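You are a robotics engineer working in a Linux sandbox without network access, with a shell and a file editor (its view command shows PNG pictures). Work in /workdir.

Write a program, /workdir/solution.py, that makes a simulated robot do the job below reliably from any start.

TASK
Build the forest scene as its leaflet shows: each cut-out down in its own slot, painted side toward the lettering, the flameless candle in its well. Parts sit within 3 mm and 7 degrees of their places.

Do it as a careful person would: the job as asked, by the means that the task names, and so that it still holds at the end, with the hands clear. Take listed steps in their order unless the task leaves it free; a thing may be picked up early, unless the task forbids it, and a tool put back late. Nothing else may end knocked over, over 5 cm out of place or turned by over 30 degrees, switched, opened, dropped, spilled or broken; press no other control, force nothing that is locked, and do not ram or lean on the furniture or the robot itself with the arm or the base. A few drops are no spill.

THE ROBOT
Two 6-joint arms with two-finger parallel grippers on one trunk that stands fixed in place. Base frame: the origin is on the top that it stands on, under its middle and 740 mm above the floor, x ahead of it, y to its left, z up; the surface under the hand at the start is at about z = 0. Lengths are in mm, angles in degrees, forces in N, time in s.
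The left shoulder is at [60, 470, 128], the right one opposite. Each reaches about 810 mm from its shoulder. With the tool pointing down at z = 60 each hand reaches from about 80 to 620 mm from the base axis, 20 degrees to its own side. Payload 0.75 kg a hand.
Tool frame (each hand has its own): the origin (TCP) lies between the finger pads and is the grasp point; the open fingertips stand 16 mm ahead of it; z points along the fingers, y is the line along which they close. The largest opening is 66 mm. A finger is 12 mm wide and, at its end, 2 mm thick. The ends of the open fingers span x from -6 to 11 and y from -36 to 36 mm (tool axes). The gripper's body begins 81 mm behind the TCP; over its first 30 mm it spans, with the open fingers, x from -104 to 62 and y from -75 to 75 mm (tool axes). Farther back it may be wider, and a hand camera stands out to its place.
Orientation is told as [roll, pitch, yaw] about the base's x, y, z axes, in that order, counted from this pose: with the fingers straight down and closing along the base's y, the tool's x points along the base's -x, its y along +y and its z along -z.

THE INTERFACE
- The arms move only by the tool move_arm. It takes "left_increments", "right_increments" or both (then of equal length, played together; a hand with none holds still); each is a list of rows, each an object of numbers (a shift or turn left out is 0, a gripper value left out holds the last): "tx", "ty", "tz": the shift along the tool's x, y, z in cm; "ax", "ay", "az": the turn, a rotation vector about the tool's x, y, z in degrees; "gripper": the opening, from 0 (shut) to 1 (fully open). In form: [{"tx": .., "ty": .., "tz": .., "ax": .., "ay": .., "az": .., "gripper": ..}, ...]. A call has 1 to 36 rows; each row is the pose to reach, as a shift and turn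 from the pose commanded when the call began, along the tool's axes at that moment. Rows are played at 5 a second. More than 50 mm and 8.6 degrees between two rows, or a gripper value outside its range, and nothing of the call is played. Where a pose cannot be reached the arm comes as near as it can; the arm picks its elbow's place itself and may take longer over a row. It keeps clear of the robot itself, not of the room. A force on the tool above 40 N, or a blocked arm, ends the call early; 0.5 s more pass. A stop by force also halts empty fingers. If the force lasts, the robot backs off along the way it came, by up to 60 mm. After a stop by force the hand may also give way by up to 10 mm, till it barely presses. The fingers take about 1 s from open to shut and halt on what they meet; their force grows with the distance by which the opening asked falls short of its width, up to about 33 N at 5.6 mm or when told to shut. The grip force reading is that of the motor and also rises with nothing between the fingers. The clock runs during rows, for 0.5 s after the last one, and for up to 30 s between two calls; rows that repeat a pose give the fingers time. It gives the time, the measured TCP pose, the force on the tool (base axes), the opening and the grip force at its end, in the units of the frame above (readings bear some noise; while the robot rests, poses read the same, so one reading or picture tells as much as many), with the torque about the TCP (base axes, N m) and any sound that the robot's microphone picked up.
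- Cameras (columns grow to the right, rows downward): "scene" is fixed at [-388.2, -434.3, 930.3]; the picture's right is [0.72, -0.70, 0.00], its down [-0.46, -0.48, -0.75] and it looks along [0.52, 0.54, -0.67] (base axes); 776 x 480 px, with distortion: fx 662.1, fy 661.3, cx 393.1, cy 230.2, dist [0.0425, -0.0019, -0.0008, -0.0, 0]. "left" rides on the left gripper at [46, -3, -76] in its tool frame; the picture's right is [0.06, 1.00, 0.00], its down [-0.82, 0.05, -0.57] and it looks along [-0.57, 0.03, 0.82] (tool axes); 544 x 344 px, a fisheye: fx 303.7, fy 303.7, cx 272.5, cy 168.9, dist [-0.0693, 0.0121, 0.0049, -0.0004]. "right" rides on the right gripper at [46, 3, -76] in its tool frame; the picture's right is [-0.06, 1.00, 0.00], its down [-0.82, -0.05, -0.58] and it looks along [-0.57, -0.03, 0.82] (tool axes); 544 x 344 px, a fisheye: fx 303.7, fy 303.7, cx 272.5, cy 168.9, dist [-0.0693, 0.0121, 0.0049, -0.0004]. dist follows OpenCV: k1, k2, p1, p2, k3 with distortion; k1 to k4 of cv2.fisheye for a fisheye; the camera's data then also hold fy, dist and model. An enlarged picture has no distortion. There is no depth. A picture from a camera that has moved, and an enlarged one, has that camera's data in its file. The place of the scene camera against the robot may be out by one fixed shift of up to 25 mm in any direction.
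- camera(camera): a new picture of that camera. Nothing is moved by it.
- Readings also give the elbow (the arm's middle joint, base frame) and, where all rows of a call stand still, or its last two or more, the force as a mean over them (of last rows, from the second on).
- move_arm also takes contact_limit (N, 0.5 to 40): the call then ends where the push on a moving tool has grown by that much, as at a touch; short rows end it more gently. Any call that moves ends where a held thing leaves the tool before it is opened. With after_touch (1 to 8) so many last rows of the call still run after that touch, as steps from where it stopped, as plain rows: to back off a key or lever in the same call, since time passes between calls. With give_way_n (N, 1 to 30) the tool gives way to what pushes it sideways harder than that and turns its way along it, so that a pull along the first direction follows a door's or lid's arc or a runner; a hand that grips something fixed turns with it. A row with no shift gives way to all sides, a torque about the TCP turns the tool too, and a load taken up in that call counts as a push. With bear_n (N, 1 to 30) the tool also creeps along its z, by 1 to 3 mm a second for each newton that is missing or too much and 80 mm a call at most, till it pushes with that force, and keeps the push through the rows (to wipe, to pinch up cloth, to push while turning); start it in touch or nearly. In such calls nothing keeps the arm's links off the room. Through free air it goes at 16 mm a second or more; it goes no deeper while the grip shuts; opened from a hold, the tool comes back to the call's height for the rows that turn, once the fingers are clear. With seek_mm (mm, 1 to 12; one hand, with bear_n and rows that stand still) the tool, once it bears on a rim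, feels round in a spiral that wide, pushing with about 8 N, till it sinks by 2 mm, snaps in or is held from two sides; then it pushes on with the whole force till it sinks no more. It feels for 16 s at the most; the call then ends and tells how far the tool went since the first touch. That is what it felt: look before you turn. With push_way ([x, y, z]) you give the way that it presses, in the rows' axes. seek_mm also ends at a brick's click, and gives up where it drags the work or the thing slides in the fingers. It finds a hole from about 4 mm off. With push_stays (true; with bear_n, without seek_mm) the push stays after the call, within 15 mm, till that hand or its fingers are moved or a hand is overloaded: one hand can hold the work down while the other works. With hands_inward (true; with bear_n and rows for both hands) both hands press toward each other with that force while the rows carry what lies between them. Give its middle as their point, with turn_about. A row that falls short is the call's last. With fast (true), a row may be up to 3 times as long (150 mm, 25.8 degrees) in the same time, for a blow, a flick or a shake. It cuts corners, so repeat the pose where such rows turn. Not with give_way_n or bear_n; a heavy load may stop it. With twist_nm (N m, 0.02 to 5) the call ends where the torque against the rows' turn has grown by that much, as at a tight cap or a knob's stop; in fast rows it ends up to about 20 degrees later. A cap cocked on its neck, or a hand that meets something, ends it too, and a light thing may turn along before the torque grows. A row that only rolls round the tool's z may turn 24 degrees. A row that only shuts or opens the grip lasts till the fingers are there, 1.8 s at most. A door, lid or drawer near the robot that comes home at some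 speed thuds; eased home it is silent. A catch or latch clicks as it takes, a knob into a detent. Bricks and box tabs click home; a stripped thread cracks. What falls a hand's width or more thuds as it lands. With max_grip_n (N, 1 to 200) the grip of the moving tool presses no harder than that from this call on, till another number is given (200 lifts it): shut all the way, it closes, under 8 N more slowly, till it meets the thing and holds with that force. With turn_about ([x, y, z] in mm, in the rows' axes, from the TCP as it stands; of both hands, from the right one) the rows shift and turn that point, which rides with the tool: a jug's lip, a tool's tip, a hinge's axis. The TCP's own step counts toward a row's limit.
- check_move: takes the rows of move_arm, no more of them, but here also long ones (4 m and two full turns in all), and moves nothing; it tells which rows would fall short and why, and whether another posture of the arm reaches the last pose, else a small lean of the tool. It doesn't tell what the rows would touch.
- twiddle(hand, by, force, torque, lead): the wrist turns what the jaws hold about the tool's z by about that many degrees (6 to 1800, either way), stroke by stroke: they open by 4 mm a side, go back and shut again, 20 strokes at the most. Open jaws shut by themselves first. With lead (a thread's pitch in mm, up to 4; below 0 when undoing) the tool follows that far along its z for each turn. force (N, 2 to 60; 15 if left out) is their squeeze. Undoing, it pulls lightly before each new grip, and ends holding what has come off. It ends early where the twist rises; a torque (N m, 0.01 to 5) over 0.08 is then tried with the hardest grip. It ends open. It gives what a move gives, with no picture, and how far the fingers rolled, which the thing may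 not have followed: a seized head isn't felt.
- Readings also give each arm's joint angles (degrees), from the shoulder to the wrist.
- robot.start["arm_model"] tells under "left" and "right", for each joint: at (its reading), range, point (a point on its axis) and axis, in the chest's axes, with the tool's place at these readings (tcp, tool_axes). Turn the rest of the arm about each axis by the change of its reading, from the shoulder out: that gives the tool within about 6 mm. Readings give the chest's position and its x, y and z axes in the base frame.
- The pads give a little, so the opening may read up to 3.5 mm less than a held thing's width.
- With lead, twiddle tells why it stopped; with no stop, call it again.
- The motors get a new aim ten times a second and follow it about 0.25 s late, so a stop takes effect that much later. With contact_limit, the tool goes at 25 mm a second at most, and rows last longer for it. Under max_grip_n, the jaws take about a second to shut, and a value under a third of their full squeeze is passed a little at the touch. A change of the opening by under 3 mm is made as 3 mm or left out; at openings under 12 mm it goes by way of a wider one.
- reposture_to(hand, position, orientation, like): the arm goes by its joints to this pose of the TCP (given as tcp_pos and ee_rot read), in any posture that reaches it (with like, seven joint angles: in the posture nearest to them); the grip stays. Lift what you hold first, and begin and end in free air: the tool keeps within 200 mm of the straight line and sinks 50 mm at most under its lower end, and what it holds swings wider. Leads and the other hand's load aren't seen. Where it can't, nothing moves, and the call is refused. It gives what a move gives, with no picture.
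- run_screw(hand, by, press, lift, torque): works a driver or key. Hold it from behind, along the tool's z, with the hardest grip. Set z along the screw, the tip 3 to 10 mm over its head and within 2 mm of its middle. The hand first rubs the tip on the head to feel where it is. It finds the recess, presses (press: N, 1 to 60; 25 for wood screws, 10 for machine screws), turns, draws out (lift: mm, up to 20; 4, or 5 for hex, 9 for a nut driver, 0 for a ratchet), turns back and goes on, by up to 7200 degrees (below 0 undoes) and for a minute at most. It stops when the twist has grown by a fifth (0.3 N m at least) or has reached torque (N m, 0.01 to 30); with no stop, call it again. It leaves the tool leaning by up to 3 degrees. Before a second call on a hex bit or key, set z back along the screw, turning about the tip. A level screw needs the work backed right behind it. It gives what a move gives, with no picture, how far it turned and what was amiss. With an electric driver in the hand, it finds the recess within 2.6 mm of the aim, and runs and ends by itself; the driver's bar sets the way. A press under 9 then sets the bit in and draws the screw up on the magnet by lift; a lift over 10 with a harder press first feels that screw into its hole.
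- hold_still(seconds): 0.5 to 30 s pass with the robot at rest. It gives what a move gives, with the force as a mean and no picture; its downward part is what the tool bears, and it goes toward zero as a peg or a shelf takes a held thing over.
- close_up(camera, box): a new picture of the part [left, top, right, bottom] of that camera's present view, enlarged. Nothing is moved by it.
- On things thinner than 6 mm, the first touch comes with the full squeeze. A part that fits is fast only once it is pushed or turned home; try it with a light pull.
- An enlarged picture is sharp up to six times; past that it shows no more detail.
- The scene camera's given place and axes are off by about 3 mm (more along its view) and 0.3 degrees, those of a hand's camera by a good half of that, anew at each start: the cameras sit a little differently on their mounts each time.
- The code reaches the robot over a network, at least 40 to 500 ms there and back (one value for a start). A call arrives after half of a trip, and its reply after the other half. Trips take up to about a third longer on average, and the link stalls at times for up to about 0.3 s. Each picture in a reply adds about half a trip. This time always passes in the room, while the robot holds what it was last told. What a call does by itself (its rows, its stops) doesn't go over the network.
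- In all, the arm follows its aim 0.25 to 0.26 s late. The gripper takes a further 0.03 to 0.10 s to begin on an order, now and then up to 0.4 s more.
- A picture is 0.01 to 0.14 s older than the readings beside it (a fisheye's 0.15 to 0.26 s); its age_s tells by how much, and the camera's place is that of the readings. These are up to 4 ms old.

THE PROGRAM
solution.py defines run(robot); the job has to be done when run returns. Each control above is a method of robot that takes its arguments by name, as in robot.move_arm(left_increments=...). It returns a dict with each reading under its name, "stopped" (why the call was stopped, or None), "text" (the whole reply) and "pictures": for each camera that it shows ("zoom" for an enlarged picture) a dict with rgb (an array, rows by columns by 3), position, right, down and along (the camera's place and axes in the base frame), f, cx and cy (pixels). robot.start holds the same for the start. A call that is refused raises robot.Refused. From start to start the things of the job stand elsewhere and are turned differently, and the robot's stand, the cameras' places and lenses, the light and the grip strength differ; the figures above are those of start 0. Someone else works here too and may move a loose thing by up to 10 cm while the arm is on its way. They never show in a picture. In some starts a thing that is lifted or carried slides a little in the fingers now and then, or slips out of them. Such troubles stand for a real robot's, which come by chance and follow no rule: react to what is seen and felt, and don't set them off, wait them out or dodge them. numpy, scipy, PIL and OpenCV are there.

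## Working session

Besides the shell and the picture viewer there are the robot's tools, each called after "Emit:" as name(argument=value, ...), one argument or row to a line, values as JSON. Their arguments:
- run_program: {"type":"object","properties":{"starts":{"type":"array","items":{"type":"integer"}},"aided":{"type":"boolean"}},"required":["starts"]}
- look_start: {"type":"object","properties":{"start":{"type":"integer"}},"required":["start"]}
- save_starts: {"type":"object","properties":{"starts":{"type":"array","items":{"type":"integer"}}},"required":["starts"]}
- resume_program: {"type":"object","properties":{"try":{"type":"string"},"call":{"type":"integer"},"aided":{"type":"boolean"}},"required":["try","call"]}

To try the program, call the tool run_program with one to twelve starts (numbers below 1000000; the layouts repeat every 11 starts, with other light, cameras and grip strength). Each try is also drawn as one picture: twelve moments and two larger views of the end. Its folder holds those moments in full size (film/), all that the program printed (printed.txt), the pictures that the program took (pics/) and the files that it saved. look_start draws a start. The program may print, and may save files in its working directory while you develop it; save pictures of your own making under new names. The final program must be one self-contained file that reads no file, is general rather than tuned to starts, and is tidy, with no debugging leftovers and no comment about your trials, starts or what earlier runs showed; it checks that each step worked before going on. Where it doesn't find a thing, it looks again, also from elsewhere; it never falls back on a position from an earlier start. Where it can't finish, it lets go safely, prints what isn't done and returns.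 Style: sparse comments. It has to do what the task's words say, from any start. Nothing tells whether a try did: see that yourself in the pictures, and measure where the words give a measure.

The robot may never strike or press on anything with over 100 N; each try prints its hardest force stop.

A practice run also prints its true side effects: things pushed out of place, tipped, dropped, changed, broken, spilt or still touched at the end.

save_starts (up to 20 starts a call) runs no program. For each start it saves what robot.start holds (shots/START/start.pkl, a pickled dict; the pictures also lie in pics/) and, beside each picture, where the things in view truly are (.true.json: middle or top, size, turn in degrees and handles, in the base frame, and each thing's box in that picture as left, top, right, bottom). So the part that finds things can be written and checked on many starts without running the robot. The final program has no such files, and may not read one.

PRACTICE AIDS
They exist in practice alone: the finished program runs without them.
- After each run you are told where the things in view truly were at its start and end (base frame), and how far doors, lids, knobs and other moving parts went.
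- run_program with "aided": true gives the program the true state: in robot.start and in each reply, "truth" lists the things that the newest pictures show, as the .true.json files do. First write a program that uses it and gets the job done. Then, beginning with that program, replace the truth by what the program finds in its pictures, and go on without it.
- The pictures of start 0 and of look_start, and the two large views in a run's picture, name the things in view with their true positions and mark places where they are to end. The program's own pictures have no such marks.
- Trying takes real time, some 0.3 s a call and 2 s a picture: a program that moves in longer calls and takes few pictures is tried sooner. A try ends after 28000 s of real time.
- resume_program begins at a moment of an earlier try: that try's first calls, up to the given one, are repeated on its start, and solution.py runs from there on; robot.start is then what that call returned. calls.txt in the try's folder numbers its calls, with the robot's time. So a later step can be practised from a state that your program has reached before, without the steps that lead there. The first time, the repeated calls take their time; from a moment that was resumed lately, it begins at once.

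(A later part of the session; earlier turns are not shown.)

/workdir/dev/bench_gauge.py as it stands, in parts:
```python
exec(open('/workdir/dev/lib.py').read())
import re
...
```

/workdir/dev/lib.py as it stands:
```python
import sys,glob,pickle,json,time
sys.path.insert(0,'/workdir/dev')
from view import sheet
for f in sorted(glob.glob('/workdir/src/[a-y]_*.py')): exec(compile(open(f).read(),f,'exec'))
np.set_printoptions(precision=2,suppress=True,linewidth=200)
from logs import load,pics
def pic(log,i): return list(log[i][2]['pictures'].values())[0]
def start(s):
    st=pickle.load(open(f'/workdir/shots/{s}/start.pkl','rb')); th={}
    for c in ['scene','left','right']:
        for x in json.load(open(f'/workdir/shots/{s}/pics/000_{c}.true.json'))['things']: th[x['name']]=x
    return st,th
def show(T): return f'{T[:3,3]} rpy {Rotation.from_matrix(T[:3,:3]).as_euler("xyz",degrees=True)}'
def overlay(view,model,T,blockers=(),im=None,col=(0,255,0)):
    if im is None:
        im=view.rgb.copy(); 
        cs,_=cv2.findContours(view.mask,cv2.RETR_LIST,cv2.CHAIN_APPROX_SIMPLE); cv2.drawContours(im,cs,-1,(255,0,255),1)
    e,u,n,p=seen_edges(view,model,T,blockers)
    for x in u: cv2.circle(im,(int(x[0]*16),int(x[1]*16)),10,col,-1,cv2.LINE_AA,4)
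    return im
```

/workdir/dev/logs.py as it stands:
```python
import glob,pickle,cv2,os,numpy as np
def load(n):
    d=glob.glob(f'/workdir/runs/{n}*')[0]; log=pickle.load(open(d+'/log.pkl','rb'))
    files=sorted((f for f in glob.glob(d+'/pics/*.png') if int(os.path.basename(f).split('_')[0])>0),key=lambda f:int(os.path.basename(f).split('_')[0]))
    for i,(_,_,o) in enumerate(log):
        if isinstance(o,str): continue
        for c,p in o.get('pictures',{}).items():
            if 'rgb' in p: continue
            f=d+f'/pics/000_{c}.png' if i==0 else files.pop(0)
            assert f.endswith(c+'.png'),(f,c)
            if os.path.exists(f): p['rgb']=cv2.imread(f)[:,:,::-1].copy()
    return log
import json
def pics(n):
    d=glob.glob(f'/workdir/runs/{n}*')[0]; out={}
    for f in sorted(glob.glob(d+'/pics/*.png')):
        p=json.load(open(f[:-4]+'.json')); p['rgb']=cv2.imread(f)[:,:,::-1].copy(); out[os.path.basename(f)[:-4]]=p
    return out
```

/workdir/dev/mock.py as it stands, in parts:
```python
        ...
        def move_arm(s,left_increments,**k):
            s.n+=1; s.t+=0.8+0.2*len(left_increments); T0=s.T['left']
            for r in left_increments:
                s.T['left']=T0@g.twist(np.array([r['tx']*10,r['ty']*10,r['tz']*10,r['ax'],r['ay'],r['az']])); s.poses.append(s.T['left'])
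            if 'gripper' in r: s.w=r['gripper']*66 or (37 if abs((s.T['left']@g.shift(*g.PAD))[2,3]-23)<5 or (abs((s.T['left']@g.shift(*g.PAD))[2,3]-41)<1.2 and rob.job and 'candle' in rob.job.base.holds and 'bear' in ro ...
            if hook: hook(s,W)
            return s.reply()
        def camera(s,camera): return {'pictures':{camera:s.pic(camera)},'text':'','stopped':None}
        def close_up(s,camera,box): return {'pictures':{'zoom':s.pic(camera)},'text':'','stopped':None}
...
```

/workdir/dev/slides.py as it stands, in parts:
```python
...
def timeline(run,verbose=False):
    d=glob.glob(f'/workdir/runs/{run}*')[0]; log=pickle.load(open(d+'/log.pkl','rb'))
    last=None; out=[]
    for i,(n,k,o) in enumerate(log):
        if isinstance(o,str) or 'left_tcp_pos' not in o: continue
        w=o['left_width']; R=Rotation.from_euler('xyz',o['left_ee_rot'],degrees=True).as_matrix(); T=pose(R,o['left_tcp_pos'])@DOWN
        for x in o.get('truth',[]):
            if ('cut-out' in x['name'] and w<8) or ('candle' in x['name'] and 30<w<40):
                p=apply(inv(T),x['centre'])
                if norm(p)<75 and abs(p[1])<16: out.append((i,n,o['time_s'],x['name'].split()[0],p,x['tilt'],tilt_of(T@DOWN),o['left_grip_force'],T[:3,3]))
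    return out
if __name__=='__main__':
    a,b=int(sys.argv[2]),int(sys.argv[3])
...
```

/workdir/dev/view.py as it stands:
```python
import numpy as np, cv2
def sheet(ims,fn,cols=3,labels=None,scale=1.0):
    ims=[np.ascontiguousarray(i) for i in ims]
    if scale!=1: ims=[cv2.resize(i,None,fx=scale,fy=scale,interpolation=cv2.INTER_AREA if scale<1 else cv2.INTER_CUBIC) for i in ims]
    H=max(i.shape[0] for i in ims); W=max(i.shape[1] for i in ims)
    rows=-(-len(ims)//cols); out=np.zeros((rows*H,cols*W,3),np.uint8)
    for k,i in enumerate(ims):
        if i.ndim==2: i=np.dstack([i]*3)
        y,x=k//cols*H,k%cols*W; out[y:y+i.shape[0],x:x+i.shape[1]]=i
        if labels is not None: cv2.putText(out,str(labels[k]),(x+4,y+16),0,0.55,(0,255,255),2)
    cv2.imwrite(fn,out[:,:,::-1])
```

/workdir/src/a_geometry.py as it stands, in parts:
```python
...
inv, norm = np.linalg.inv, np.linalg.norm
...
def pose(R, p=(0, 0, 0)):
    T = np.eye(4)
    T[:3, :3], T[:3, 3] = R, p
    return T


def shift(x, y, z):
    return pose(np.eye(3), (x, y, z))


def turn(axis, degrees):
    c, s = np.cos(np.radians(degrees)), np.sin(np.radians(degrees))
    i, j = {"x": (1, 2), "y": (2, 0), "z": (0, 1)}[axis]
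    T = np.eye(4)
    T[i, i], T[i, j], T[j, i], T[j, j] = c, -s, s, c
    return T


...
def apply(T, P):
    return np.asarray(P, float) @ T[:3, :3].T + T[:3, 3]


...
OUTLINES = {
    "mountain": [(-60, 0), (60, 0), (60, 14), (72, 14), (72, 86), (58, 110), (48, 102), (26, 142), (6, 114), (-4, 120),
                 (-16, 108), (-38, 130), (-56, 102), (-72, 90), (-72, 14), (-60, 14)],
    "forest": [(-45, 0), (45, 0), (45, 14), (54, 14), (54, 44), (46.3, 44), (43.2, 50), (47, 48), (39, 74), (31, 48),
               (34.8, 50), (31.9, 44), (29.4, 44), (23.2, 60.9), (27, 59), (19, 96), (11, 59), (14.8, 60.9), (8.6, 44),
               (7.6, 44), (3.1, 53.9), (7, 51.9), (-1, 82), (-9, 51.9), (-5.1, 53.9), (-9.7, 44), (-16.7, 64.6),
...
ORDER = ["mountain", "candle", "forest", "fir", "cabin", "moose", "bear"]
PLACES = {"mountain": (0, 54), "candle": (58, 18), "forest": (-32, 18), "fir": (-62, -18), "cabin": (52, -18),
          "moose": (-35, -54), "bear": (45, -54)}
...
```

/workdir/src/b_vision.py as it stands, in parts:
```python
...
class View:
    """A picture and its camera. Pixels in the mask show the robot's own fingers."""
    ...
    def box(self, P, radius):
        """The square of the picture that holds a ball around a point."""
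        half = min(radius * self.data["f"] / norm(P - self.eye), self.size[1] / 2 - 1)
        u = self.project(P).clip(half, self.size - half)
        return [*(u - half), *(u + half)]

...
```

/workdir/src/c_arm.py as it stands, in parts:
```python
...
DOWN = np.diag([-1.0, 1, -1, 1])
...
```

Emit:
run_program(
  starts=[7,9,10,11,12,13,14,15],
  aided=true,
)

```text
start 7: the program ran to its end; ended at 622 s after 274 calls; force stops 0; side effects: none; picture: runs/020_start7/film.png
truly, at the start (base frame, mm): slotted scene base middle [204.0, 203.0, 15.0], turned -53.0 degrees; mountain cut-out middle [375.0, 400.0, 77.0], turned -90.0 degrees; forest cut-out middle [375.0, 0.0, 58.0], turned -90.0 degrees; fir cut-out middle [290.0, 30.0, 59.0], turned -90.0 degrees; cabin cut-out middle [290.0, 415.0, 45.0], turned -90.0 degrees; moose cut-out middle [205.0, -22.0, 41.0], turned -90.0 degrees; bear cut-out middle [205.0, 372.0, 30.0], turned -90.0 degrees; flameless candle middle [369.0, 129.0, 23.0], turned 76.0 degrees; brass thumb nut middle [250.0, -441.0, 124.0], turned -64.0 degrees; clamping flange middle [250.0, -440.0, 109.0], turned -90.0 degrees; tan bristle ring middle [250.0, -440.0, 94.0], turned -90.0 degrees; buff middle [250.0, -440.0, 76.0], turned -90.0 degrees; black bristle ring middle [250.0, -440.0, 58.0], turned -90.0 degrees; black bristle ring middle [250.0, -440.0, 40.0], turned -90.0 degrees; brushroll stand middle [250.0, -441.0, 65.0], turned -90.0 degrees; brushroll leaflet middle [544.0, -300.0, 133.0], turned -90.0 degrees
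truly, at the end (base frame, mm): slotted scene base middle [204.0, 203.0, 15.0], turned -53.0 degrees; mountain cut-out middle [247.0, 235.0, 89.0], turned -53.0 degrees; forest cut-out middle [199.0, 239.0, 70.0], turned -53.0 degrees; fir cut-out middle [152.0, 242.0, 71.0], turned -53.0 degrees; cabin cut-out middle [221.0, 151.0, 57.0], turned -53.0 degrees; moose cut-out middle [141.0, 197.0, 53.0], turned -53.0 degrees; bear cut-out middle [187.0, 136.0, 42.0], turned -53.0 degrees; flameless candle middle [253.0, 167.0, 41.0], turned -127.0 degrees; brass thumb nut middle [250.0, -441.0, 124.0], turned -64.0 degrees; clamping flange middle [250.0, -440.0, 109.0], turned -90.0 degrees; tan bristle ring middle [250.0, -440.0, 94.0], turned -90.0 degrees; buff middle [250.0, -440.0, 76.0], turned -90.0 degrees; black bristle ring middle [250.0, -440.0, 58.0], turned -90.0 degrees; black bristle ring middle [250.0, -440.0, 40.0], turned -90.0 degrees; frayed buff middle [255.0, -280.0, 9.0], turned -70.0 degrees; brushroll stand middle [250.0, -441.0, 65.0], turned -90.0 degrees
The forest scene is built.

start 9: the program ran to its end; ended at 591 s after 286 calls; force stops 0; side effects: none; picture: runs/020_start9/film.png
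truly, at the start (base frame, mm): slotted scene base middle [145.0, 150.0, 15.0], turned 81.0 degrees; mountain cut-out middle [375.0, 350.0, 77.0], turned -90.0 degrees; forest cut-out middle [375.0, -50.0, 58.0], turned -90.0 degrees; fir cut-out middle [290.0, -20.0, 59.0], turned -90.0 degrees; cabin cut-out middle [290.0, 365.0, 45.0], turned -90.0 degrees; moose cut-out middle [205.0, -72.0, 41.0], turned -90.0 degrees; bear cut-out middle [205.0, 322.0, 30.0], turned -90.0 degrees; flameless candle middle [150.0, 326.0, 23.0], turned 110.0 degrees; brass thumb nut middle [250.0, -490.0, 124.0], turned -70.0 degrees; clamping flange middle [250.0, -490.0, 109.0], turned -90.0 degrees; tan bristle ring middle [250.0, -490.0, 94.0], turned -90.0 degrees; buff middle [250.0, -490.0, 76.0], turned -90.0 degrees; black bristle ring middle [250.0, -490.0, 58.0], turned -90.0 degrees; black bristle ring middle [250.0, -490.0, 40.0], turned -90.0 degrees; brushroll leaflet middle [544.0, -350.0, 133.0], turned -90.0 degrees; brushroll stand middle [250.0, -490.0, 65.0], turned -90.0 degrees
truly, at the end (base frame, mm): slotted scene base middle [145.0, 150.0, 15.0], turned 81.0 degrees; mountain cut-out middle [96.0, 158.0, 89.0], turned 81.0 degrees; forest cut-out middle [121.0, 121.0, 70.0], turned 81.0 degrees; fir cut-out middle [153.0, 86.0, 71.0], turned 81.0 degrees; cabin cut-out middle [171.0, 198.0, 57.0], turned 81.0 degrees; moose cut-out middle [193.0, 110.0, 53.0], turned 81.0 degrees; bear cut-out middle [205.0, 183.0, 42.0], turned 81.0 degrees; flameless candle middle [136.0, 210.0, 41.0], turned 100.0 degrees; brass thumb nut middle [250.0, -490.0, 124.0], turned -70.0 degrees; clamping flange middle [250.0, -490.0, 109.0], turned -90.0 degrees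; forest scene leaflet middle [525.0, 97.0, 133.0], turned -83.0 degrees; tan bristle ring middle [250.0, -490.0, 94.0], turned -90.0 degrees; buff middle [250.0, -490.0, 76.0], turned -90.0 degrees; black bristle ring middle [250.0, -490.0, 58.0], turned -90.0 degrees; frayed buff middle [255.0, -330.0, 9.0], turned -70.0 degrees; black bristle ring middle [250.0, -490.0, 40.0], turned -90.0 degrees
The forest scene is built.

start 10: the program ran to its end; ended at 488 s after 273 calls; force stops 0; side effects: none; picture: runs/020_start10/film.png
truly, at the start (base frame, mm): slotted scene base middle [160.0, 173.0, 15.0], turned 117.0 degrees; mountain cut-out middle [375.0, 400.0, 77.0], turned -90.0 degrees; forest cut-out middle [375.0, 0.0, 58.0], turned -90.0 degrees; fir cut-out middle [290.0, 30.0, 59.0], turned -90.0 degrees; cabin cut-out middle [290.0, 415.0, 45.0], turned -90.0 degrees; moose cut-out middle [205.0, -22.0, 41.0], turned -90.0 degrees; bear cut-out middle [205.0, 372.0, 30.0], turned -90.0 degrees; flameless candle middle [198.0, -148.0, 23.0], turned -75.0 degrees; brass thumb nut middle [251.0, -439.0, 124.0], turned -152.0 degrees; clamping flange middle [251.0, -439.0, 109.0], turned -92.0 degrees; tan bristle ring middle [251.0, -439.0, 94.0], turned -92.0 degrees; buff middle [251.0, -439.0, 76.0], turned -91.0 degrees; black bristle ring middle [251.0, -439.0, 58.0], turned -91.0 degrees; black bristle ring middle [251.0, -439.0, 40.0], turned -91.0 degrees; brushroll stand middle [251.0, -439.0, 65.0], turned -91.0 degrees; brushroll leaflet middle [544.0, -300.0, 133.0], turned -90.0 degrees
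truly, at the end (base frame, mm): slotted scene base middle [160.0, 173.0, 15.0], turned 117.0 degrees; mountain cut-out middle [112.0, 148.0, 89.0], turned 117.0 degrees; forest cut-out middle [159.0, 136.0, 70.0], turned 117.0 degrees; fir cut-out middle [205.0, 125.0, 71.0], turned 117.0 degrees; cabin cut-out middle [152.0, 227.0, 57.0], turned 117.0 degrees; moose cut-out middle [223.0, 169.0, 53.0], turned 118.0 degrees; bear cut-out middle [189.0, 236.0, 42.0], turned 117.0 degrees; flameless candle middle [117.0, 216.0, 41.0], turned -154.0 degrees; brass thumb nut middle [251.0, -439.0, 124.0], turned -152.0 degrees; clamping flange middle [251.0, -439.0, 109.0], turned -92.0 degrees; tan bristle ring middle [251.0, -439.0, 94.0], turned -92.0 degrees; buff middle [251.0, -439.0, 76.0], turned -91.0 degrees; black bristle ring middle [251.0, -439.0, 58.0], turned -91.0 degrees; forest scene leaflet middle [556.0, 180.0, 133.0], turned -91.0 degrees; black bristle ring middle [251.0, -439.0, 40.0], turned -91.0 degrees; frayed buff middle [255.0, -280.0, 9.0], turned -70.0 degrees
The forest scene is built.

start 11: the program ran to its end; ended at 648 s after 301 calls; force stops 0; side effects: none; picture: runs/020_start11/film.png
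truly, at the start (base frame, mm): slotted scene base middle [186.0, 163.0, 15.0], turned -34.0 degrees; mountain cut-out middle [375.0, 350.0, 77.0], turned -90.0 degrees; forest cut-out middle [375.0, -50.0, 58.0], turned -90.0 degrees; fir cut-out middle [290.0, -20.0, 59.0], turned -90.0 degrees; cabin cut-out middle [290.0, 365.0, 45.0], turned -90.0 degrees; moose cut-out middle [205.0, -73.0, 41.0], turned -90.0 degrees; bear cut-out middle [205.0, 322.0, 30.0], turned -90.0 degrees; flameless candle middle [399.0, 178.0, 23.0], turned -154.0 degrees; forest scene leaflet middle [548.0, 133.0, 133.0], turned -92.0 degrees; frayed buff middle [255.0, -330.0, 9.0], turned -70.0 degrees; red ski school t-shirt middle [142.0, 710.0, 24.0], its own corners (two of the hem, then the upper outer ends) [[134.0, 740.0, 1.0], [122.0, 718.0, 1.0], [165.0, 661.0, 1.0], [61.0, 726.0, 7.0]], the middle of its top edge [202.0, 711.0, 10.0], 23% lying open; carousel leaflet middle [513.0, 730.0, 133.0], turned 90.0 degrees
truly, at the end (base frame, mm): slotted scene base middle [186.0, 163.0, 15.0], turned -34.0 degrees; mountain cut-out middle [218.0, 212.0, 89.0], turned -34.0 degrees; forest cut-out middle [170.0, 196.0, 70.0], turned -34.0 degrees; fir cut-out middle [124.0, 183.0, 71.0], turned -34.0 degrees; cabin cut-out middle [219.0, 120.0, 57.0], turned -34.0 degrees; moose cut-out middle [129.0, 136.0, 53.0], turned -34.0 degrees; bear cut-out middle [192.0, 94.0, 42.0], turned -34.0 degrees; flameless candle middle [245.0, 146.0, 41.0], turned -69.0 degrees; clamping flange middle [250.0, -490.0, 109.0], turned -90.0 degrees; tan bristle ring middle [250.0, -490.0, 94.0], turned -90.0 degrees; buff middle [250.0, -490.0, 76.0], turned -90.0 degrees; black bristle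 ring middle [250.0, -490.0, 58.0], turned -90.0 degrees; frayed buff middle [255.0, -330.0, 9.0], turned -70.0 degrees; black bristle ring middle [250.0, -490.0, 40.0], turned -90.0 degrees; brushroll stand middle [250.0, -490.0, 65.0], turned -90.0 degrees; brushroll leaflet middle [544.0, -350.0, 133.0], turned -90.0 degrees
Trouble: the bear does not find its seat
The forest scene is built.

start 12: the program ran to its end; ended at 519 s after 268 calls; force stops 0; side effects: none; picture: runs/020_start12/film.png
truly, at the start (base frame, mm): slotted scene base middle [115.0, 198.0, 15.0], turned 147.0 degrees; mountain cut-out middle [375.0, 400.0, 77.0], turned -90.0 degrees; forest cut-out middle [375.0, 0.0, 58.0], turned -90.0 degrees; fir cut-out middle [290.0, 30.0, 59.0], turned -90.0 degrees; cabin cut-out middle [290.0, 415.0, 45.0], turned -90.0 degrees; moose cut-out middle [205.0, -22.0, 41.0], turned -90.0 degrees; bear cut-out middle [205.0, 372.0, 30.0], turned -90.0 degrees; flameless candle middle [287.0, 220.0, 23.0], turned 167.0 degrees; brass thumb nut middle [250.0, -439.0, 124.0], turned -156.0 degrees; clamping flange middle [251.0, -439.0, 109.0], turned -91.0 degrees; tan bristle ring middle [251.0, -439.0, 94.0], turned -91.0 degrees; buff middle [250.0, -439.0, 76.0], turned -91.0 degrees; black bristle ring middle [250.0, -439.0, 58.0], turned -91.0 degrees; black bristle ring middle [250.0, -439.0, 40.0], turned -91.0 degrees; brushroll stand middle [250.0, -439.0, 65.0], turned -91.0 degrees; brushroll leaflet middle [544.0, -300.0, 133.0], turned -90.0 degrees
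truly, at the end (base frame, mm): slotted scene base middle [114.0, 199.0, 15.0], turned 147.0 degrees; mountain cut-out middle [85.0, 153.0, 89.0], turned 147.0 degrees; forest cut-out middle [131.0, 166.0, 70.0], turned 147.0 degrees; fir cut-out middle [176.0, 181.0, 71.0], turned 147.0 degrees; cabin cut-out middle [80.0, 242.0, 57.0], turned 147.0 degrees; moose cut-out middle [171.0, 227.0, 53.0], turned 147.0 degrees; bear cut-out middle [107.0, 267.0, 42.0], turned 148.0 degrees; flameless candle middle [56.0, 214.0, 41.0], turned -136.0 degrees; brass thumb nut middle [250.0, -439.0, 124.0], turned -156.0 degrees; clamping flange middle [251.0, -439.0, 109.0], turned -91.0 degrees; tan bristle ring middle [251.0, -439.0, 94.0], turned -91.0 degrees; buff middle [250.0, -439.0, 76.0], turned -91.0 degrees; black bristle ring middle [250.0, -439.0, 58.0], turned -91.0 degrees; black bristle ring middle [250.0, -439.0, 40.0], turned -91.0 degrees; frayed buff middle [255.0, -280.0, 9.0], turned -70.0 degrees; brushroll stand middle [250.0, -439.0, 65.0], turned -91.0 degrees
The forest scene is built.

start 13: the program ran to its end; ended at 531 s after 280 calls; force stops 0; side effects: none; picture: runs/020_start13/film.png
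truly, at the start (base frame, mm): slotted scene base middle [169.0, 214.0, 15.0], turned -179.0 degrees; mountain cut-out middle [375.0, 400.0, 77.0], turned -90.0 degrees; forest cut-out middle [375.0, 0.0, 58.0], turned -90.0 degrees; fir cut-out middle [290.0, 30.0, 59.0], turned -90.0 degrees; cabin cut-out middle [290.0, 415.0, 45.0], turned -90.0 degrees; moose cut-out middle [205.0, -22.0, 41.0], turned -90.0 degrees; bear cut-out middle [205.0, 372.0, 30.0], turned -90.0 degrees; flameless candle middle [356.0, 262.0, 23.0], turned 31.0 degrees; brass thumb nut middle [251.0, -439.0, 124.0], turned -148.0 degrees; clamping flange middle [251.0, -438.0, 109.0], turned -91.0 degrees; tan bristle ring middle [251.0, -438.0, 94.0], turned -91.0 degrees; buff middle [251.0, -439.0, 76.0], turned -91.0 degrees; black bristle ring middle [251.0, -439.0, 58.0], turned -91.0 degrees; black bristle ring middle [251.0, -439.0, 40.0], turned -91.0 degrees; brushroll stand middle [251.0, -439.0, 65.0], turned -91.0 degrees; brushroll leaflet middle [544.0, -300.0, 133.0], turned -90.0 degrees
truly, at the end (base frame, mm): slotted scene base middle [169.0, 214.0, 15.0], turned -179.0 degrees; mountain cut-out middle [170.0, 160.0, 89.0], turned -179.0 degrees; forest cut-out middle [201.0, 196.0, 70.0], turned -179.0 degrees; fir cut-out middle [231.0, 233.0, 71.0], turned -179.0 degrees; cabin cut-out middle [117.0, 231.0, 57.0], turned -179.0 degrees; moose cut-out middle [201.0, 268.0, 53.0], turned -179.0 degrees; bear cut-out middle [126.0, 267.0, 42.0], turned -179.0 degrees; flameless candle middle [112.0, 195.0, 41.0], turned -57.0 degrees; brass thumb nut middle [251.0, -439.0, 124.0], turned -148.0 degrees; clamping flange middle [251.0, -438.0, 109.0], turned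 -91.0 degrees; tan bristle ring middle [251.0, -438.0, 94.0], turned -91.0 degrees; buff middle [251.0, -439.0, 76.0], turned -91.0 degrees; black bristle ring middle [251.0, -439.0, 58.0], turned -91.0 degrees; black bristle ring middle [251.0, -439.0, 40.0], turned -91.0 degrees; frayed buff middle [255.0, -280.0, 9.0], turned -70.0 degrees; brushroll stand middle [251.0, -439.0, 65.0], turned -91.0 degrees
Trouble: the mountain does not go home
The forest scene is built.

start 14: the program ran to its end; ended at 524 s after 261 calls; force stops 0; side effects: none; picture: runs/020_start14/film.png
truly, at the start (base frame, mm): slotted scene base middle [130.0, 184.0, 15.0], turned 105.0 degrees; mountain cut-out middle [375.0, 400.0, 77.0], turned -90.0 degrees; forest cut-out middle [375.0, 0.0, 58.0], turned -90.0 degrees; fir cut-out middle [290.0, 30.0, 59.0], turned -90.0 degrees; cabin cut-out middle [290.0, 415.0, 45.0], turned -90.0 degrees; moose cut-out middle [205.0, -22.0, 41.0], turned -90.0 degrees; bear cut-out middle [205.0, 372.0, 30.0], turned -90.0 degrees; flameless candle middle [329.0, 216.0, 23.0], turned 168.0 degrees; brass thumb nut middle [251.0, -439.0, 124.0], turned -153.0 degrees; clamping flange middle [251.0, -439.0, 109.0], turned -91.0 degrees; tan bristle ring middle [251.0, -439.0, 94.0], turned -91.0 degrees; buff middle [251.0, -439.0, 76.0], turned -91.0 degrees; black bristle ring middle [251.0, -439.0, 58.0], turned -91.0 degrees; black bristle ring middle [251.0, -439.0, 40.0], turned -91.0 degrees; brushroll stand middle [251.0, -439.0, 65.0], turned -91.0 degrees; brushroll leaflet middle [544.0, -300.0, 133.0], turned -90.0 degrees
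truly, at the end (base frame, mm): slotted scene base middle [130.0, 184.0, 15.0], turned 105.0 degrees; mountain cut-out middle [77.0, 169.0, 89.0], turned 105.0 degrees; forest cut-out middle [120.0, 149.0, 70.0], turned 105.0 degrees; fir cut-out middle [163.0, 129.0, 71.0], turned 105.0 degrees; cabin cut-out middle [134.0, 238.0, 57.0], turned 105.0 degrees; moose cut-out middle [191.0, 166.0, 53.0], turned 105.0 degrees; bear cut-out middle [171.0, 239.0, 42.0], turned 105.0 degrees; flameless candle middle [97.0, 235.0, 41.0], turned -175.0 degrees; brass thumb nut middle [251.0, -439.0, 124.0], turned -153.0 degrees; clamping flange middle [251.0, -439.0, 109.0], turned -91.0 degrees; tan bristle ring middle [251.0, -439.0, 94.0], turned -91.0 degrees; buff middle [251.0, -439.0, 76.0], turned -91.0 degrees; forest scene leaflet middle [509.0, 283.0, 133.0], turned -87.0 degrees; black bristle ring middle [251.0, -439.0, 58.0], turned -91.0 degrees; black bristle ring middle [251.0, -439.0, 40.0], turned -91.0 degrees; frayed buff middle [255.0, -280.0, 9.0], turned -70.0 degrees
The forest scene is built.

start 15: the program ran to its end; ended at 512 s after 294 calls; force stops 0; side effects: none; picture: runs/020_start15/film.png
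truly, at the start (base frame, mm): slotted scene base middle [177.0, 212.0, 15.0], turned -38.0 degrees; mountain cut-out middle [375.0, 400.0, 77.0], turned -90.0 degrees; forest cut-out middle [375.0, 0.0, 58.0], turned -90.0 degrees; fir cut-out middle [290.0, 30.0, 59.0], turned -90.0 degrees; cabin cut-out middle [290.0, 415.0, 45.0], turned -90.0 degrees; moose cut-out middle [205.0, -22.0, 41.0], turned -90.0 degrees; bear cut-out middle [205.0, 372.0, 30.0], turned -90.0 degrees; flameless candle middle [347.0, 166.0, 23.0], turned -108.0 degrees; brass thumb nut middle [250.0, -441.0, 124.0], turned -70.0 degrees; clamping flange middle [250.0, -441.0, 109.0], turned -89.0 degrees; tan bristle ring middle [251.0, -441.0, 94.0], turned -89.0 degrees; buff middle [251.0, -441.0, 76.0], turned -89.0 degrees; black bristle ring middle [251.0, -441.0, 58.0], turned -89.0 degrees; black bristle ring middle [251.0, -441.0, 40.0], turned -89.0 degrees; brushroll stand middle [250.0, -441.0, 65.0], turned -90.0 degrees; brushroll leaflet middle [544.0, -300.0, 133.0], turned -90.0 degrees
truly, at the end (base frame, mm): slotted scene base middle [177.0, 212.0, 15.0], turned -38.0 degrees; mountain cut-out middle [212.0, 259.0, 89.0], turned -38.0 degrees; forest cut-out middle [163.0, 246.0, 70.0], turned -37.0 degrees; fir cut-out middle [116.0, 236.0, 71.0], turned -38.0 degrees; cabin cut-out middle [207.0, 166.0, 57.0], turned -38.0 degrees; moose cut-out middle [118.0, 189.0, 53.0], turned -37.0 degrees; bear cut-out middle [178.0, 143.0, 42.0], turned -37.0 degrees; flameless candle middle [233.0, 191.0, 41.0], turned 95.0 degrees; brass thumb nut middle [250.0, -441.0, 124.0], turned -70.0 degrees; clamping flange middle [250.0, -441.0, 109.0], turned -89.0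 degrees; tan bristle ring middle [251.0, -441.0, 94.0], turned -89.0 degrees; buff middle [251.0, -441.0, 76.0], turned -89.0 degrees; black bristle ring middle [251.0, -441.0, 58.0], turned -89.0 degrees; black bristle ring middle [251.0, -441.0, 40.0], turned -89.0 degrees; frayed buff middle [255.0, -280.0, 9.0], turned -70.0 degrees; brushroll stand middle [250.0, -441.0, 65.0], turned -90.0 degrees
The forest scene is built.
```

```bash
cd /workdir && ls runs/020_start11 runs/020_start11/film; tail -n 3 runs/020_start11/calls.txt | cut -c1-300; cat runs/020_start11/printed.txt; grep -v "fit\[" runs/020_start11/debug.txt | sed -n '/==== mountain/,/==== candle/p' | sed 's/ base \[.*//' | cut -c1-160; grep -v "fit\[" runs/020_start11/debug.txt | sed -n '/==== bear/,$p' | sed 's/ base \[.*//' | cut -c1-160
```

```text
runs/020_start11:
calls.txt
debug.txt
film
film.png
log.pkl
pics
printed.txt
solution.py

runs/020_start11/film:
00_0s.png
01_24s.png
02_56s.png
03_85s.png
04_107s.png
05_132s.png
06_183s.png
07_240s.png
08_310s.png
09_394s.png
10_525s.png
11_648s.png
299 644.7 s camera
300 646.8 s close_up
301 647.8 s close_up
Trouble: the bear does not find its seat
The forest scene is built.
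[17] ==== mountain grasp [  3.50   0.00  92.00] [  0.00   0.00   0.00] cpu 0.2 F [9, -5, 6] 
[29] gauge seen 0.94 1.0 [ -1.92  -0.00  -0.04  -0.00   0.28   0.00] F [-7, 12, -10] T 76 10 foot 168 tilt 0
[32] board base 0.9 F [5, -13, 7] 
[35] hold 0.88 [ -0.00   0.11   0.00  -0.01   0.00   0.00] F [1, -1, 6] 
[35] at 18 [  0.04   2.24  19.98  -0.84   0.13  -0.02] F [1, -1, 6] T 2 4 foot 20 tilt 5
[43] hold 0.89 [ -0.00   0.06   0.00  -0.04   0.00  -0.06] F [1, 0, 5] 
[43] seen [  0.68  -0.98   2.41  -0.40   0.21   0.00] F [1, 0, 5] T 3 0 foot 3 tilt 5
[46] hold 0.91 [ -0.00   0.04   0.00  -0.05   0.00  -0.10] F [9, -10, -1] 
[46] seen [ -0.67   0.26   1.62  -0.22   0.29   0.07] F [9, -10, -1] T 2 0 foot 2 tilt 5
[47] push [ -0.17  -0.84  -0.20  -0.22   0.08  -0.10] F [1, 0, 5] 
[48] push [ -2.03  -0.95  -0.55  -0.01   0.37  -0.23] F [-9, 12, -2] 
[49] push [ -0.43  -0.40  -0.49  -0.01   0.10   0.14] F [8, -12, 0] 
[51] hold 0.73 [ -0.00   0.21   0.00   0.03   0.00   0.11] F [8, -12, 0] 
[52] push [ -0.63  -0.80   0.46  -0.06  -0.04   0.00] F [2, -4, 10] 
[52] home seen [ -0.66  -0.80   0.37  -0.06  -0.04  -0.00] F [2, -4, 10] T -1 -0 foot -12 tilt 0
[57] board base 0.93 F [-2, 15, -6] 
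[58] review seen mountain 0.86 [ -0.26  -0.17   0.13   0.07   0.17   0.07] F [-2, 15, -6] T -1 -0 foot -12 tilt 0
[61] ==== candle grasp [  4.58   0.00  30.44] [  0.00   8.00   0.00] cpu 1.4 F [-3, 1, -1] 
[240] ==== bear grasp [  0.50   0.00  45.00] [  0.00   0.00 180.00] cpu 0.4 F [-2, 14, -6] 
[251] gauge seen 0.9 1.0 [  0.21  -0.00  -1.60  -0.00  -0.28  -0.00] F [-5, 8, -5] T 31 117 foot 215 tilt 0
[255] board base 0.79 F [8, -14, 7] 
[258] hold 0.64 [  0.00   0.05  -0.00  -0.00   0.00   0.03] F [0, -2, 6] 
[258] at 18 [ -0.40  -1.03  25.93  -0.46  -0.60   0.15] F [0, -2, 6] T -11 -0 foot 21 tilt 13
[264] hold 0.68 [  0.00  -0.04  -0.00   0.01   0.00  -0.01] F [0, 0, 6] 
[264] seen [ -0.08  -0.01   3.07   0.07  -0.23   0.23] F [0, 0, 6] T -10 0 foot -2 tilt 13
[265] push [  3.32  -1.40   5.23  -0.54  -0.73  -0.47] F [2, -2, 11] 
[266] push [  3.58  -3.17   5.02  -0.93  -0.91  -0.15] F [3, -16, 2] 
[267] push [  4.82   1.72   4.06  -0.15  -0.83   0.01] F [1, 11, 3] 
[267] TROUBLE the bear does not find its seat F [1, 11, 3] 
[274] gauge seen 0.9 1.0 [ -6.91  -0.00  -1.97  -0.00   2.60  -0.00] F [-10, 12, -10] T 36 118 foot 210 tilt 2
[278] board base 0.83 F [7, -14, 6] 
[281] hold 0.69 [  0.00   0.05  -0.00   0.00  -0.00   0.02] F [1, -2, 6] 
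[281] at 18 [ -2.11  -1.21  23.98   0.43  -0.80  -0.22] F [1, -2, 6] T -0 -0 foot 25 tilt 7
[288] hold 0.68 [  0.00   0.00  -0.00   0.00  -0.00  -0.00] F [4, -7, -4] 
[288] seen [  1.06   0.29   2.50   0.37  -0.09  -0.21] F [4, -7, -4] T 3 1 foot 4 tilt 8
[289] push [ -0.29  -0.35  -0.01   0.10   0.12  -0.03] F [-2, 2, 5] 
[290] push [ -3.30  -0.64  -0.61   0.01   0.31  -0.32] F [-10, 18, 1] 
[291] push [ -1.21  -0.44  -1.21  -0.21   0.56   0.01] F [6, -15, -1] 
[293] hold 0.83 [  0.00   0.05  -0.00   0.00   0.00   0.03] F [6, -15, -1] 
[294] push [  0.38  -0.22   0.75  -0.16  -0.13   0.34] F [2, -3, 8] 
[294] home seen [  0.21  -0.34   0.76  -0.23  -0.13   0.30] F [2, -3, 8] T -2 1 foot -12 tilt 2
[300] board base 0.88 F [4, -13, 3] 
[301] review seen bear 0.72 [ -0.12  -0.03  -0.16   0.14   0.19  -0.00] F [4, -13, 3] T -1 0 foot -12 tilt 0
cpu 43.068495862
```

```bash
cd /workdir && cat > dev/score.py <<'E'
"""Timeline of seated parts from the truth of aided runs."""
exec(open('/workdir/dev/lib.py').read())
CX={n:(min(x for x,z in o)+max(x for x,z in o))/2 for n,o in OUTLINES.items()}; CX['candle']=0
ZZ=dict(mountain=89,forest=70,fir=71,cabin=57,moose=53,bear=42,candle=41)
def errs(t):
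    b=t['base']; out={}
    for n in ORDER:
        if n in t:
            p=apply(inv(shift(*b['centre'][:2],0)@turn('z',b['yaw'])),t[n]['centre'])-[PLACES[n][0]+CX[n],PLACES[n][1],ZZ[n]]
            out[n]=(p,t[n]['tilt'])
    return out
if __name__=='__main__':
  for d in sorted(sum((glob.glob(f'/workdir/runs/{r}*') for r in sys.argv[1:]),[])):
    try: log=pickle.load(open(d+'/log.pkl','rb'))
    except Exception: continue
    t={}; seated={}; ev=[]; b0=None
    for i,(n,k,o) in enumerate(log):
        if isinstance(o,str): continue
        for x in o.get('truth',[]):
            if any(w in x['name'] for w in ('cut-out','candle','scene base')): t[x['name'].replace(' cut-out','').split()[-1]]=x
        if 'base' not in t: continue
        if b0 is None or norm(np.subtract(t['base']['centre'],b0))>2.5:
            if b0 is not None: ev.append(f"{i}:base{t['base']['centre'][:2]}")
            b0=t['base']['centre']
        for n,(p,tilt) in errs(t).items():
            if n not in seated and norm(p)<6 and o.get('left_width',0)>(42 if n=='candle' else 10): seated[n]=0
            if n in seated and abs(tilt-seated[n])>=2: ev.append(f'{i}:{n} tilt {tilt} y {p[1]:.1f}'); seated[n]=tilt
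    print(d.split('/')[-1],' '.join(f'{n[:3]} {norm(p):.1f}/{a}' for n,(p,a) in errs(t).items()),'|',*ev)
E
python3 dev/score.py 019 020
```

```text
019_start0 mou 0.8/0 can 0.5/0 for 0.9/0 fir 0.5/0 cab 0.0/0 moo 0.4/0 bea 0.6/0 | 79:mountain tilt 2 y -2.1 232:mountain tilt 0 y 0.6
019_start3 mou 1.3/0 can 1.5/0 for 1.1/0 fir 0.9/0 cab 1.3/0 moo 0.7/0 bea 1.2/0 |
019_start6 mou 1.0/0 can 1.6/0 for 0.8/0 fir 0.4/0 cab 0.9/0 moo 0.3/0 bea 0.4/0 |
019_start7 mou 0.5/0 can 0.6/0 for 205.2/34 fir 252.8/0 cab 273.5/0 moo 227.9/0 bea 236.8/0 |
020_start10 mou 0.5/0 can 0.8/0 for 0.6/0 fir 1.2/0 cab 0.7/0 moo 0.5/0 bea 0.4/0 |
020_start11 mou 4.6/4 can 1.0/0 for 0.5/0 fir 0.6/0 cab 1.0/0 moo 0.4/0 bea 0.6/0 | 86:mountain tilt 4 y 4.5
020_start12 mou 0.8/0 can 1.6/0 for 0.5/0 fir 0.7/0 cab 0.5/0 moo 0.5/0 bea 0.8/0 |
020_start13 mou 0.1/0 can 0.7/0 for 0.6/0 fir 0.3/0 cab 0.3/0 moo 0.7/0 bea 1.0/0 |
020_start14 mou 1.3/0 can 0.7/0 for 1.1/0 fir 0.5/0 cab 0.9/0 moo 0.7/0 bea 0.5/0 | 49:mountain tilt 2 y -2.1 50:mountain tilt 0 y 1.1
020_start15 mou 4.8/4 can 0.9/0 for 0.2/0 fir 1.1/0 cab 0.2/0 moo 0.5/0 bea 0.4/0 | 89:mountain tilt 4 y 4.6
020_start7 mou 0.5/0 can 0.6/0 for 0.4/0 fir 0.4/0 cab 0.4/0 moo 0.6/0 bea 0.3/0 |
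020_start9 mou 4.4/4 can 0.3/0 for 1.2/0 fir 0.1/0 cab 0.6/0 moo 0.6/0 bea 1.0/0 | 98:mountain tilt 4 y -4.4
```

```bash
cd /workdir && cat > /tmp/t4.py <<'E'
exec(open('/workdir/dev/score.py').read().split("if __name__")[0])
for run,a,b in (('020_start11',72,88),('020_start15',75,91),('020_start9',84,100)):
    log=load(run); t={}
    print(run)
    for i,(n,k,o) in enumerate(log):
        if isinstance(o,str): continue
        now=[x['name'].replace(' cut-out','').split()[-1] for x in o.get('truth',[])]
        for x in o.get('truth',[]): t[x['name'].replace(' cut-out','').split()[-1]]=x
        if a<=i<=b:
            s=''
            if 'left_tcp_pos' in o:
                B=shift(*t['base']['centre'][:2],30)@turn('z',t['base']['yaw'])
                T=inv(B)@pose(Rotation.from_euler('xyz',o['left_ee_rot'],degrees=True).as_matrix(),o['left_tcp_pos'])@DOWN
                s=f"{show(T@DOWN)} w {o['left_width']} F {o['left_ft_force']} rows {len(k.get('left_increments',[]))}"
            print(i,n[:6],'mountain' in now,t['mountain']['tilt'],s)
E
python3 /tmp/t4.py
```

```text
020_start11
72 close_ True 0 
73 move_a True 0 [58.47 15.07 52.4 ] rpy [  0.    9.8 -93.8] w 36.4 F [2.0, -1.5, 6.0] rows 16
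74 camera True 0 
75 close_ True 0 
76 move_a True 0 [59.19 15.08 33.9 ] rpy [ -0.4   9.8 -94. ] w 36.4 F [-1.0, -3.1, 6.0] rows 7
77 move_a True 0 [59.1  15.74 32.4 ] rpy [ -0.6   9.9 -93.9] w 36.4 F [-1.8, 1.1, 4.2] rows 2
78 move_a True 0 [59.21 15.94 32.3 ] rpy [ -0.6   9.9 -93.8] w 36.4 F [-1.1, -0.3, 4.7] rows 2
79 camera True 0 
80 close_ True 0 
81 move_a True 0 [59.21 17.02 25.  ] rpy [ -0.5   9.6 -93.8] w 36.4 F [0.6, -3.7, 5.8] rows 7
82 camera True 0 
83 close_ True 0 
84 move_a True 0 [59.98 16.94 19.3 ] rpy [ -0.6   9.6 -93.8] w 36.4 F [0.9, -3.3, 10.9] rows 6
85 move_a True 0 [60.01 17.08 18.9 ] rpy [ -0.7   9.6 -93.8] w 44.5 F [-2.0, 2.4, 6.8] rows 4
86 move_a True 4 [60.81 17.86 73.8 ] rpy [ -0.5   9.5 -93.8] w 44.5 F [0.7, -1.1, -8.9] rows 9
87 move_a True 4 [ 14.95 -70.98 173.7 ] rpy [ 1.1 -2.8 50.5] w 66.1 F [-0.1, 3.0, -7.0] rows 36
88 move_a True 4 [  0.33 -90.97 174.4 ] rpy [-0.7 -1.2 86.3] w 66.1 F [2.4, -5.5, -0.8] rows 14
020_start15
75 camera True 0 
76 close_ True 0 
77 move_a True 0 [57.94 11.77 34.7 ] rpy [  0.    7.3 -92.3] w 36.1 F [4.9, -13.4, -0.8] rows 2
78 move_a True 0 [58.62 12.68 34.5 ] rpy [ -0.2   6.8 -92.3] w 36.1 F [6.0, -15.0, -1.3] rows 2
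79 move_a True 0 [58.43 12.27 35.2 ] rpy [ -0.3   6.2 -92.3] w 36.1 F [5.3, -13.4, -1.8] rows 2
80 move_a True 0 [58.43 12.27 35.2 ] rpy [ -0.3   6.2 -92.3] w 36.1 F [4.9, -14.2, -1.8] rows 2
81 move_a True 0 [58.43 12.27 35.2 ] rpy [ -0.3   6.2 -92.3] w 36.1 F [5.7, -13.8, -1.3] rows 2
82 camera True 0 
83 close_ True 0 
84 move_a True 0 [58.8  12.94 29.1 ] rpy [  0.3   7.4 -92.5] w 36.1 F [2.9, -1.2, 5.8] rows 7
85 camera True 0 
86 close_ True 0 
87 move_a True 0 [58.31 12.43 22.5 ] rpy [  0.2   7.3 -92.8] w 36.1 F [1.6, -3.2, 13.9] rows 7
88 move_a True 0 [58.24 12.51 20.5 ] rpy [  0.    7.4 -92.8] w 44.0 F [0.8, -1.7, 6.5] rows 4
89 move_a True 4 [57.04 12.59 75.6 ] rpy [  0.2   7.3 -93. ] w 44.0 F [1.0, 0.7, -9.9] rows 9
90 move_a True 4 [ 18.   -75.02 176.2 ] rpy [-0.9 -1.1 51.2] w 66.0 F [3.0, -10.5, 1.6] rows 36
91 move_a True 4 [  4.03 -94.82 176.8 ] rpy [-1.1  1.  87.2] w 66.0 F [2.0, -5.3, -1.5] rows 14
020_start9
84 move_a True 0 [59.27  2.91 28.2 ] rpy [  2.7   3.7 -92.6] w 36.5 F [-6.4, 10.8, 0.2] rows 2
85 move_a True 0 [60.84  3.87 27.7 ] rpy [  3.    3.9 -92.5] w 36.5 F [0.0, -1.3, 3.9] rows 2
86 camera True 0 
87 close_ True 0 
88 move_a True 0 [60.96  4.39 29.5 ] rpy [  3.4   4.  -92.5] w 36.5 F [1.6, -0.1, -10.6] rows 2
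89 move_a True 0 [60.54  4.53 29.8 ] rpy [  3.4   4.  -92.5] w 36.5 F [0.7, 0.2, -10.2] rows 2
90 move_a True 0 [60.42  4.61 30.7 ] rpy [  3.4   3.9 -92.1] w 36.5 F [0.7, 0.5, -10.5] rows 2
91 camera True 0 
92 close_ True 0 
93 move_a True 0 [59.55  4.98 22.9 ] rpy [  3.5   3.6 -92. ] w 36.5 F [1.3, -0.2, 6.8] rows 8
94 camera True 0 
95 close_ True 0 
96 move_a True 0 [59.64  5.09 16.3 ] rpy [  3.4   3.5 -92. ] w 36.5 F [0.9, -1.7, 13.9] rows 7
97 move_a True 0 [59.36  4.95 16.2 ] rpy [  3.3   3.4 -92.2] w 44.6 F [4.3, -5.1, 16.3] rows 4
98 move_a True 4 [60.32  4.59 72.1 ] rpy [  3.5   3.  -91.6] w 44.6 F [-0.7, -1.1, -10.7] rows 9
99 move_a True 4 [ 11.1  -80.96 171.2 ] rpy [ -1.    4.8 126.7] w 65.9 F [-6.5, 13.2, -5.8] rows 36
100 move_a True 4 [   1.45 -103.14  169.7 ] rpy [-3.7  4.7 90.4] w 65.9 F [-6.3, 12.9, -5.0] rows 14
```

```bash
cd /workdir && cp solution.py /tmp/solution_020.py && cat src/a_geometry.py src/b_vision.py > solution.py && cat >> solution.py <<'E'

DOWN = np.diag([-1.0, 1, -1, 1])
def run(robot):
    o = robot.start
    for k in range(14):
        T = pose(Rotation.from_euler('xyz', o['left_ee_rot'], degrees=True).as_matrix(), o['left_tcp_pos']) @ DOWN
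        if k % 2 == 0:
            for cam in ('right', 'scene'):
                if k == 0:
                    globals()[cam] = View(robot.camera(camera=cam)['pictures'][cam])
                r = robot.close_up(camera=cam, box=[float(v) for v in globals()[cam].box(np.array([235, 165, 130.]), 110)])
        m = [x for x in o['truth'] if 'mountain' in x['name']]
        print(k, o['left_tcp_pos'], o['left_ft_force'], m and (m[0]['centre'], m[0]['tilt'], m[0]['foot_top_z']))
        d = T[:3, :3].T @ [0, 0, 0.5]
        o = robot.move_arm(left_increments=[dict(tx=d[0], ty=d[1], tz=d[2])])
E
```

```text
(no output)
```

Emit:
resume_program(
  try="020_start11",
  call=85,
  aided=true,
)

```text
start 11: the program ran to its end; ended at 194 s after 30 calls; force stops 0; side effects: none; picture: runs/021_start11/film.png
truly, at the start (base frame, mm): slotted scene base middle [186.0, 163.0, 15.0], turned -34.0 degrees; mountain cut-out middle [375.0, 350.0, 77.0], turned -90.0 degrees; forest cut-out middle [375.0, -50.0, 58.0], turned -90.0 degrees; fir cut-out middle [290.0, -20.0, 59.0], turned -90.0 degrees; cabin cut-out middle [290.0, 365.0, 45.0], turned -90.0 degrees; moose cut-out middle [205.0, -73.0, 41.0], turned -90.0 degrees; bear cut-out middle [205.0, 322.0, 30.0], turned -90.0 degrees; flameless candle middle [399.0, 178.0, 23.0], turned -154.0 degrees; forest scene leaflet middle [548.0, 133.0, 133.0], turned -92.0 degrees; frayed buff middle [255.0, -330.0, 9.0], turned -70.0 degrees; red ski school t-shirt middle [142.0, 710.0, 24.0], its own corners (two of the hem, then the upper outer ends) [[134.0, 740.0, 1.0], [122.0, 718.0, 1.0], [165.0, 661.0, 1.0], [61.0, 726.0, 7.0]], the middle of its top edge [202.0, 711.0, 10.0], 23% lying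 open; carousel leaflet middle [513.0, 730.0, 133.0], turned 90.0 degrees
truly, at the end (base frame, mm): slotted scene base middle [186.0, 163.0, 15.0], turned -34.0 degrees; mountain cut-out middle [215.0, 208.0, 89.0], turned -34.0 degrees; forest cut-out middle [375.0, -50.0, 58.0], turned -90.0 degrees; fir cut-out middle [290.0, -20.0, 59.0], turned -90.0 degrees; cabin cut-out middle [290.0, 365.0, 45.0], turned -90.0 degrees; moose cut-out middle [205.0, -73.0, 41.0], turned -90.0 degrees; bear cut-out middle [205.0, 322.0, 30.0], turned -90.0 degrees; flameless candle middle [244.0, 147.0, 41.0], turned -63.0 degrees; clamping flange middle [250.0, -490.0, 109.0], turned -90.0 degrees; forest scene leaflet middle [548.0, 133.0, 133.0], turned -92.0 degrees; tan bristle ring middle [250.0, -490.0, 94.0], turned -90.0 degrees; buff middle [250.0, -490.0, 76.0], turned -90.0 degrees; black bristle ring middle [250.0, -490.0, 58.0], turned -90.0 degrees; frayed buff middle [255.0, -330.0, 9.0], turned -70.0 degrees; black bristle ring middle [250.0, -490.0, 40.0], turned -90.0 degrees; brushroll stand middle [250.0, -490.0, 65.0], turned -90.0 degrees
0 [245.3, 143.6, 48.9] [-2.8, 2.1, 6.7] ([215.0, 208.0, 89.0], 0, [18.0, 160.0])
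1 [244.6, 145.3, 49.1] [-4.0, 8.3, -0.2] ([215.0, 208.0, 89.0], 1, [18.0, 160.0])
2 [244.0, 147.3, 49.7] [-4.0, 6.9, -3.7] ([216.0, 209.0, 89.0], 0, [18.0, 160.0])
3 [243.8, 147.8, 51.6] [-1.9, 3.0, -5.6] ([215.0, 208.0, 89.0], 0, [18.0, 160.0])
4 [243.7, 148.5, 53.6] [-0.3, 1.1, -8.4] ([215.0, 208.0, 89.0], 0, [18.0, 160.0])
5 [243.4, 148.8, 57.0] [0.0, -1.1, -9.4] ([215.0, 208.0, 89.0], 0, [18.0, 160.0])
6 [243.4, 149.3, 62.0] [0.1, -0.4, -8.4] ([215.0, 208.0, 89.0], 0, [18.0, 160.0])
7 [243.5, 148.5, 66.3] [-0.2, -0.2, -9.1] ([215.0, 208.0, 89.0], 0, [18.0, 160.0])
8 [243.2, 149.1, 71.4] [0.0, -0.1, -9.1] ([215.0, 208.0, 89.0], 0, [18.0, 160.0])
9 [243.2, 149.0, 76.8] [0.1, -0.8, -8.1] ([215.0, 208.0, 89.0], 0, [18.0, 160.0])
10 [243.3, 148.8, 81.9] [-1.1, -0.4, -9.7] ([215.0, 208.0, 89.0], 0, [18.0, 160.0])
11 [243.6, 148.4, 86.6] [0.9, -2.0, -8.6] ([215.0, 208.0, 89.0], 0, [18.0, 160.0])
12 [243.5, 148.6, 91.5] [-0.6, 0.3, -8.3] ([215.0, 208.0, 89.0], 0, [18.0, 160.0])
13 [243.5, 148.5, 96.3] [0.1, -0.8, -8.6] ([215.0, 208.0, 89.0], 0, [18.0, 160.0])
```

```bash
cd /workdir && ls runs/021_start11/pics | grep png | tr '\n' ' '; python3 - <<'E'
import cv2,glob,numpy as np
fs=sorted(glob.glob('runs/021_start11/pics/*zoom.png'))[-14:]
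ims=[cv2.resize(cv2.imread(f),(600,600)) for f in (fs[0],fs[1],fs[2])]
cv2.imwrite('/tmp/a.png',np.hstack(ims))
E
```

```text
110_right.png 111_zoom.png 112_scene.png 113_zoom.png 116_zoom.png 117_zoom.png 120_zoom.png 121_zoom.png 124_zoom.png 125_zoom.png 129_zoom.png 130_zoom.png 133_zoom.png 134_zoom.png 137_zoom.png 138_zoom.png 
```

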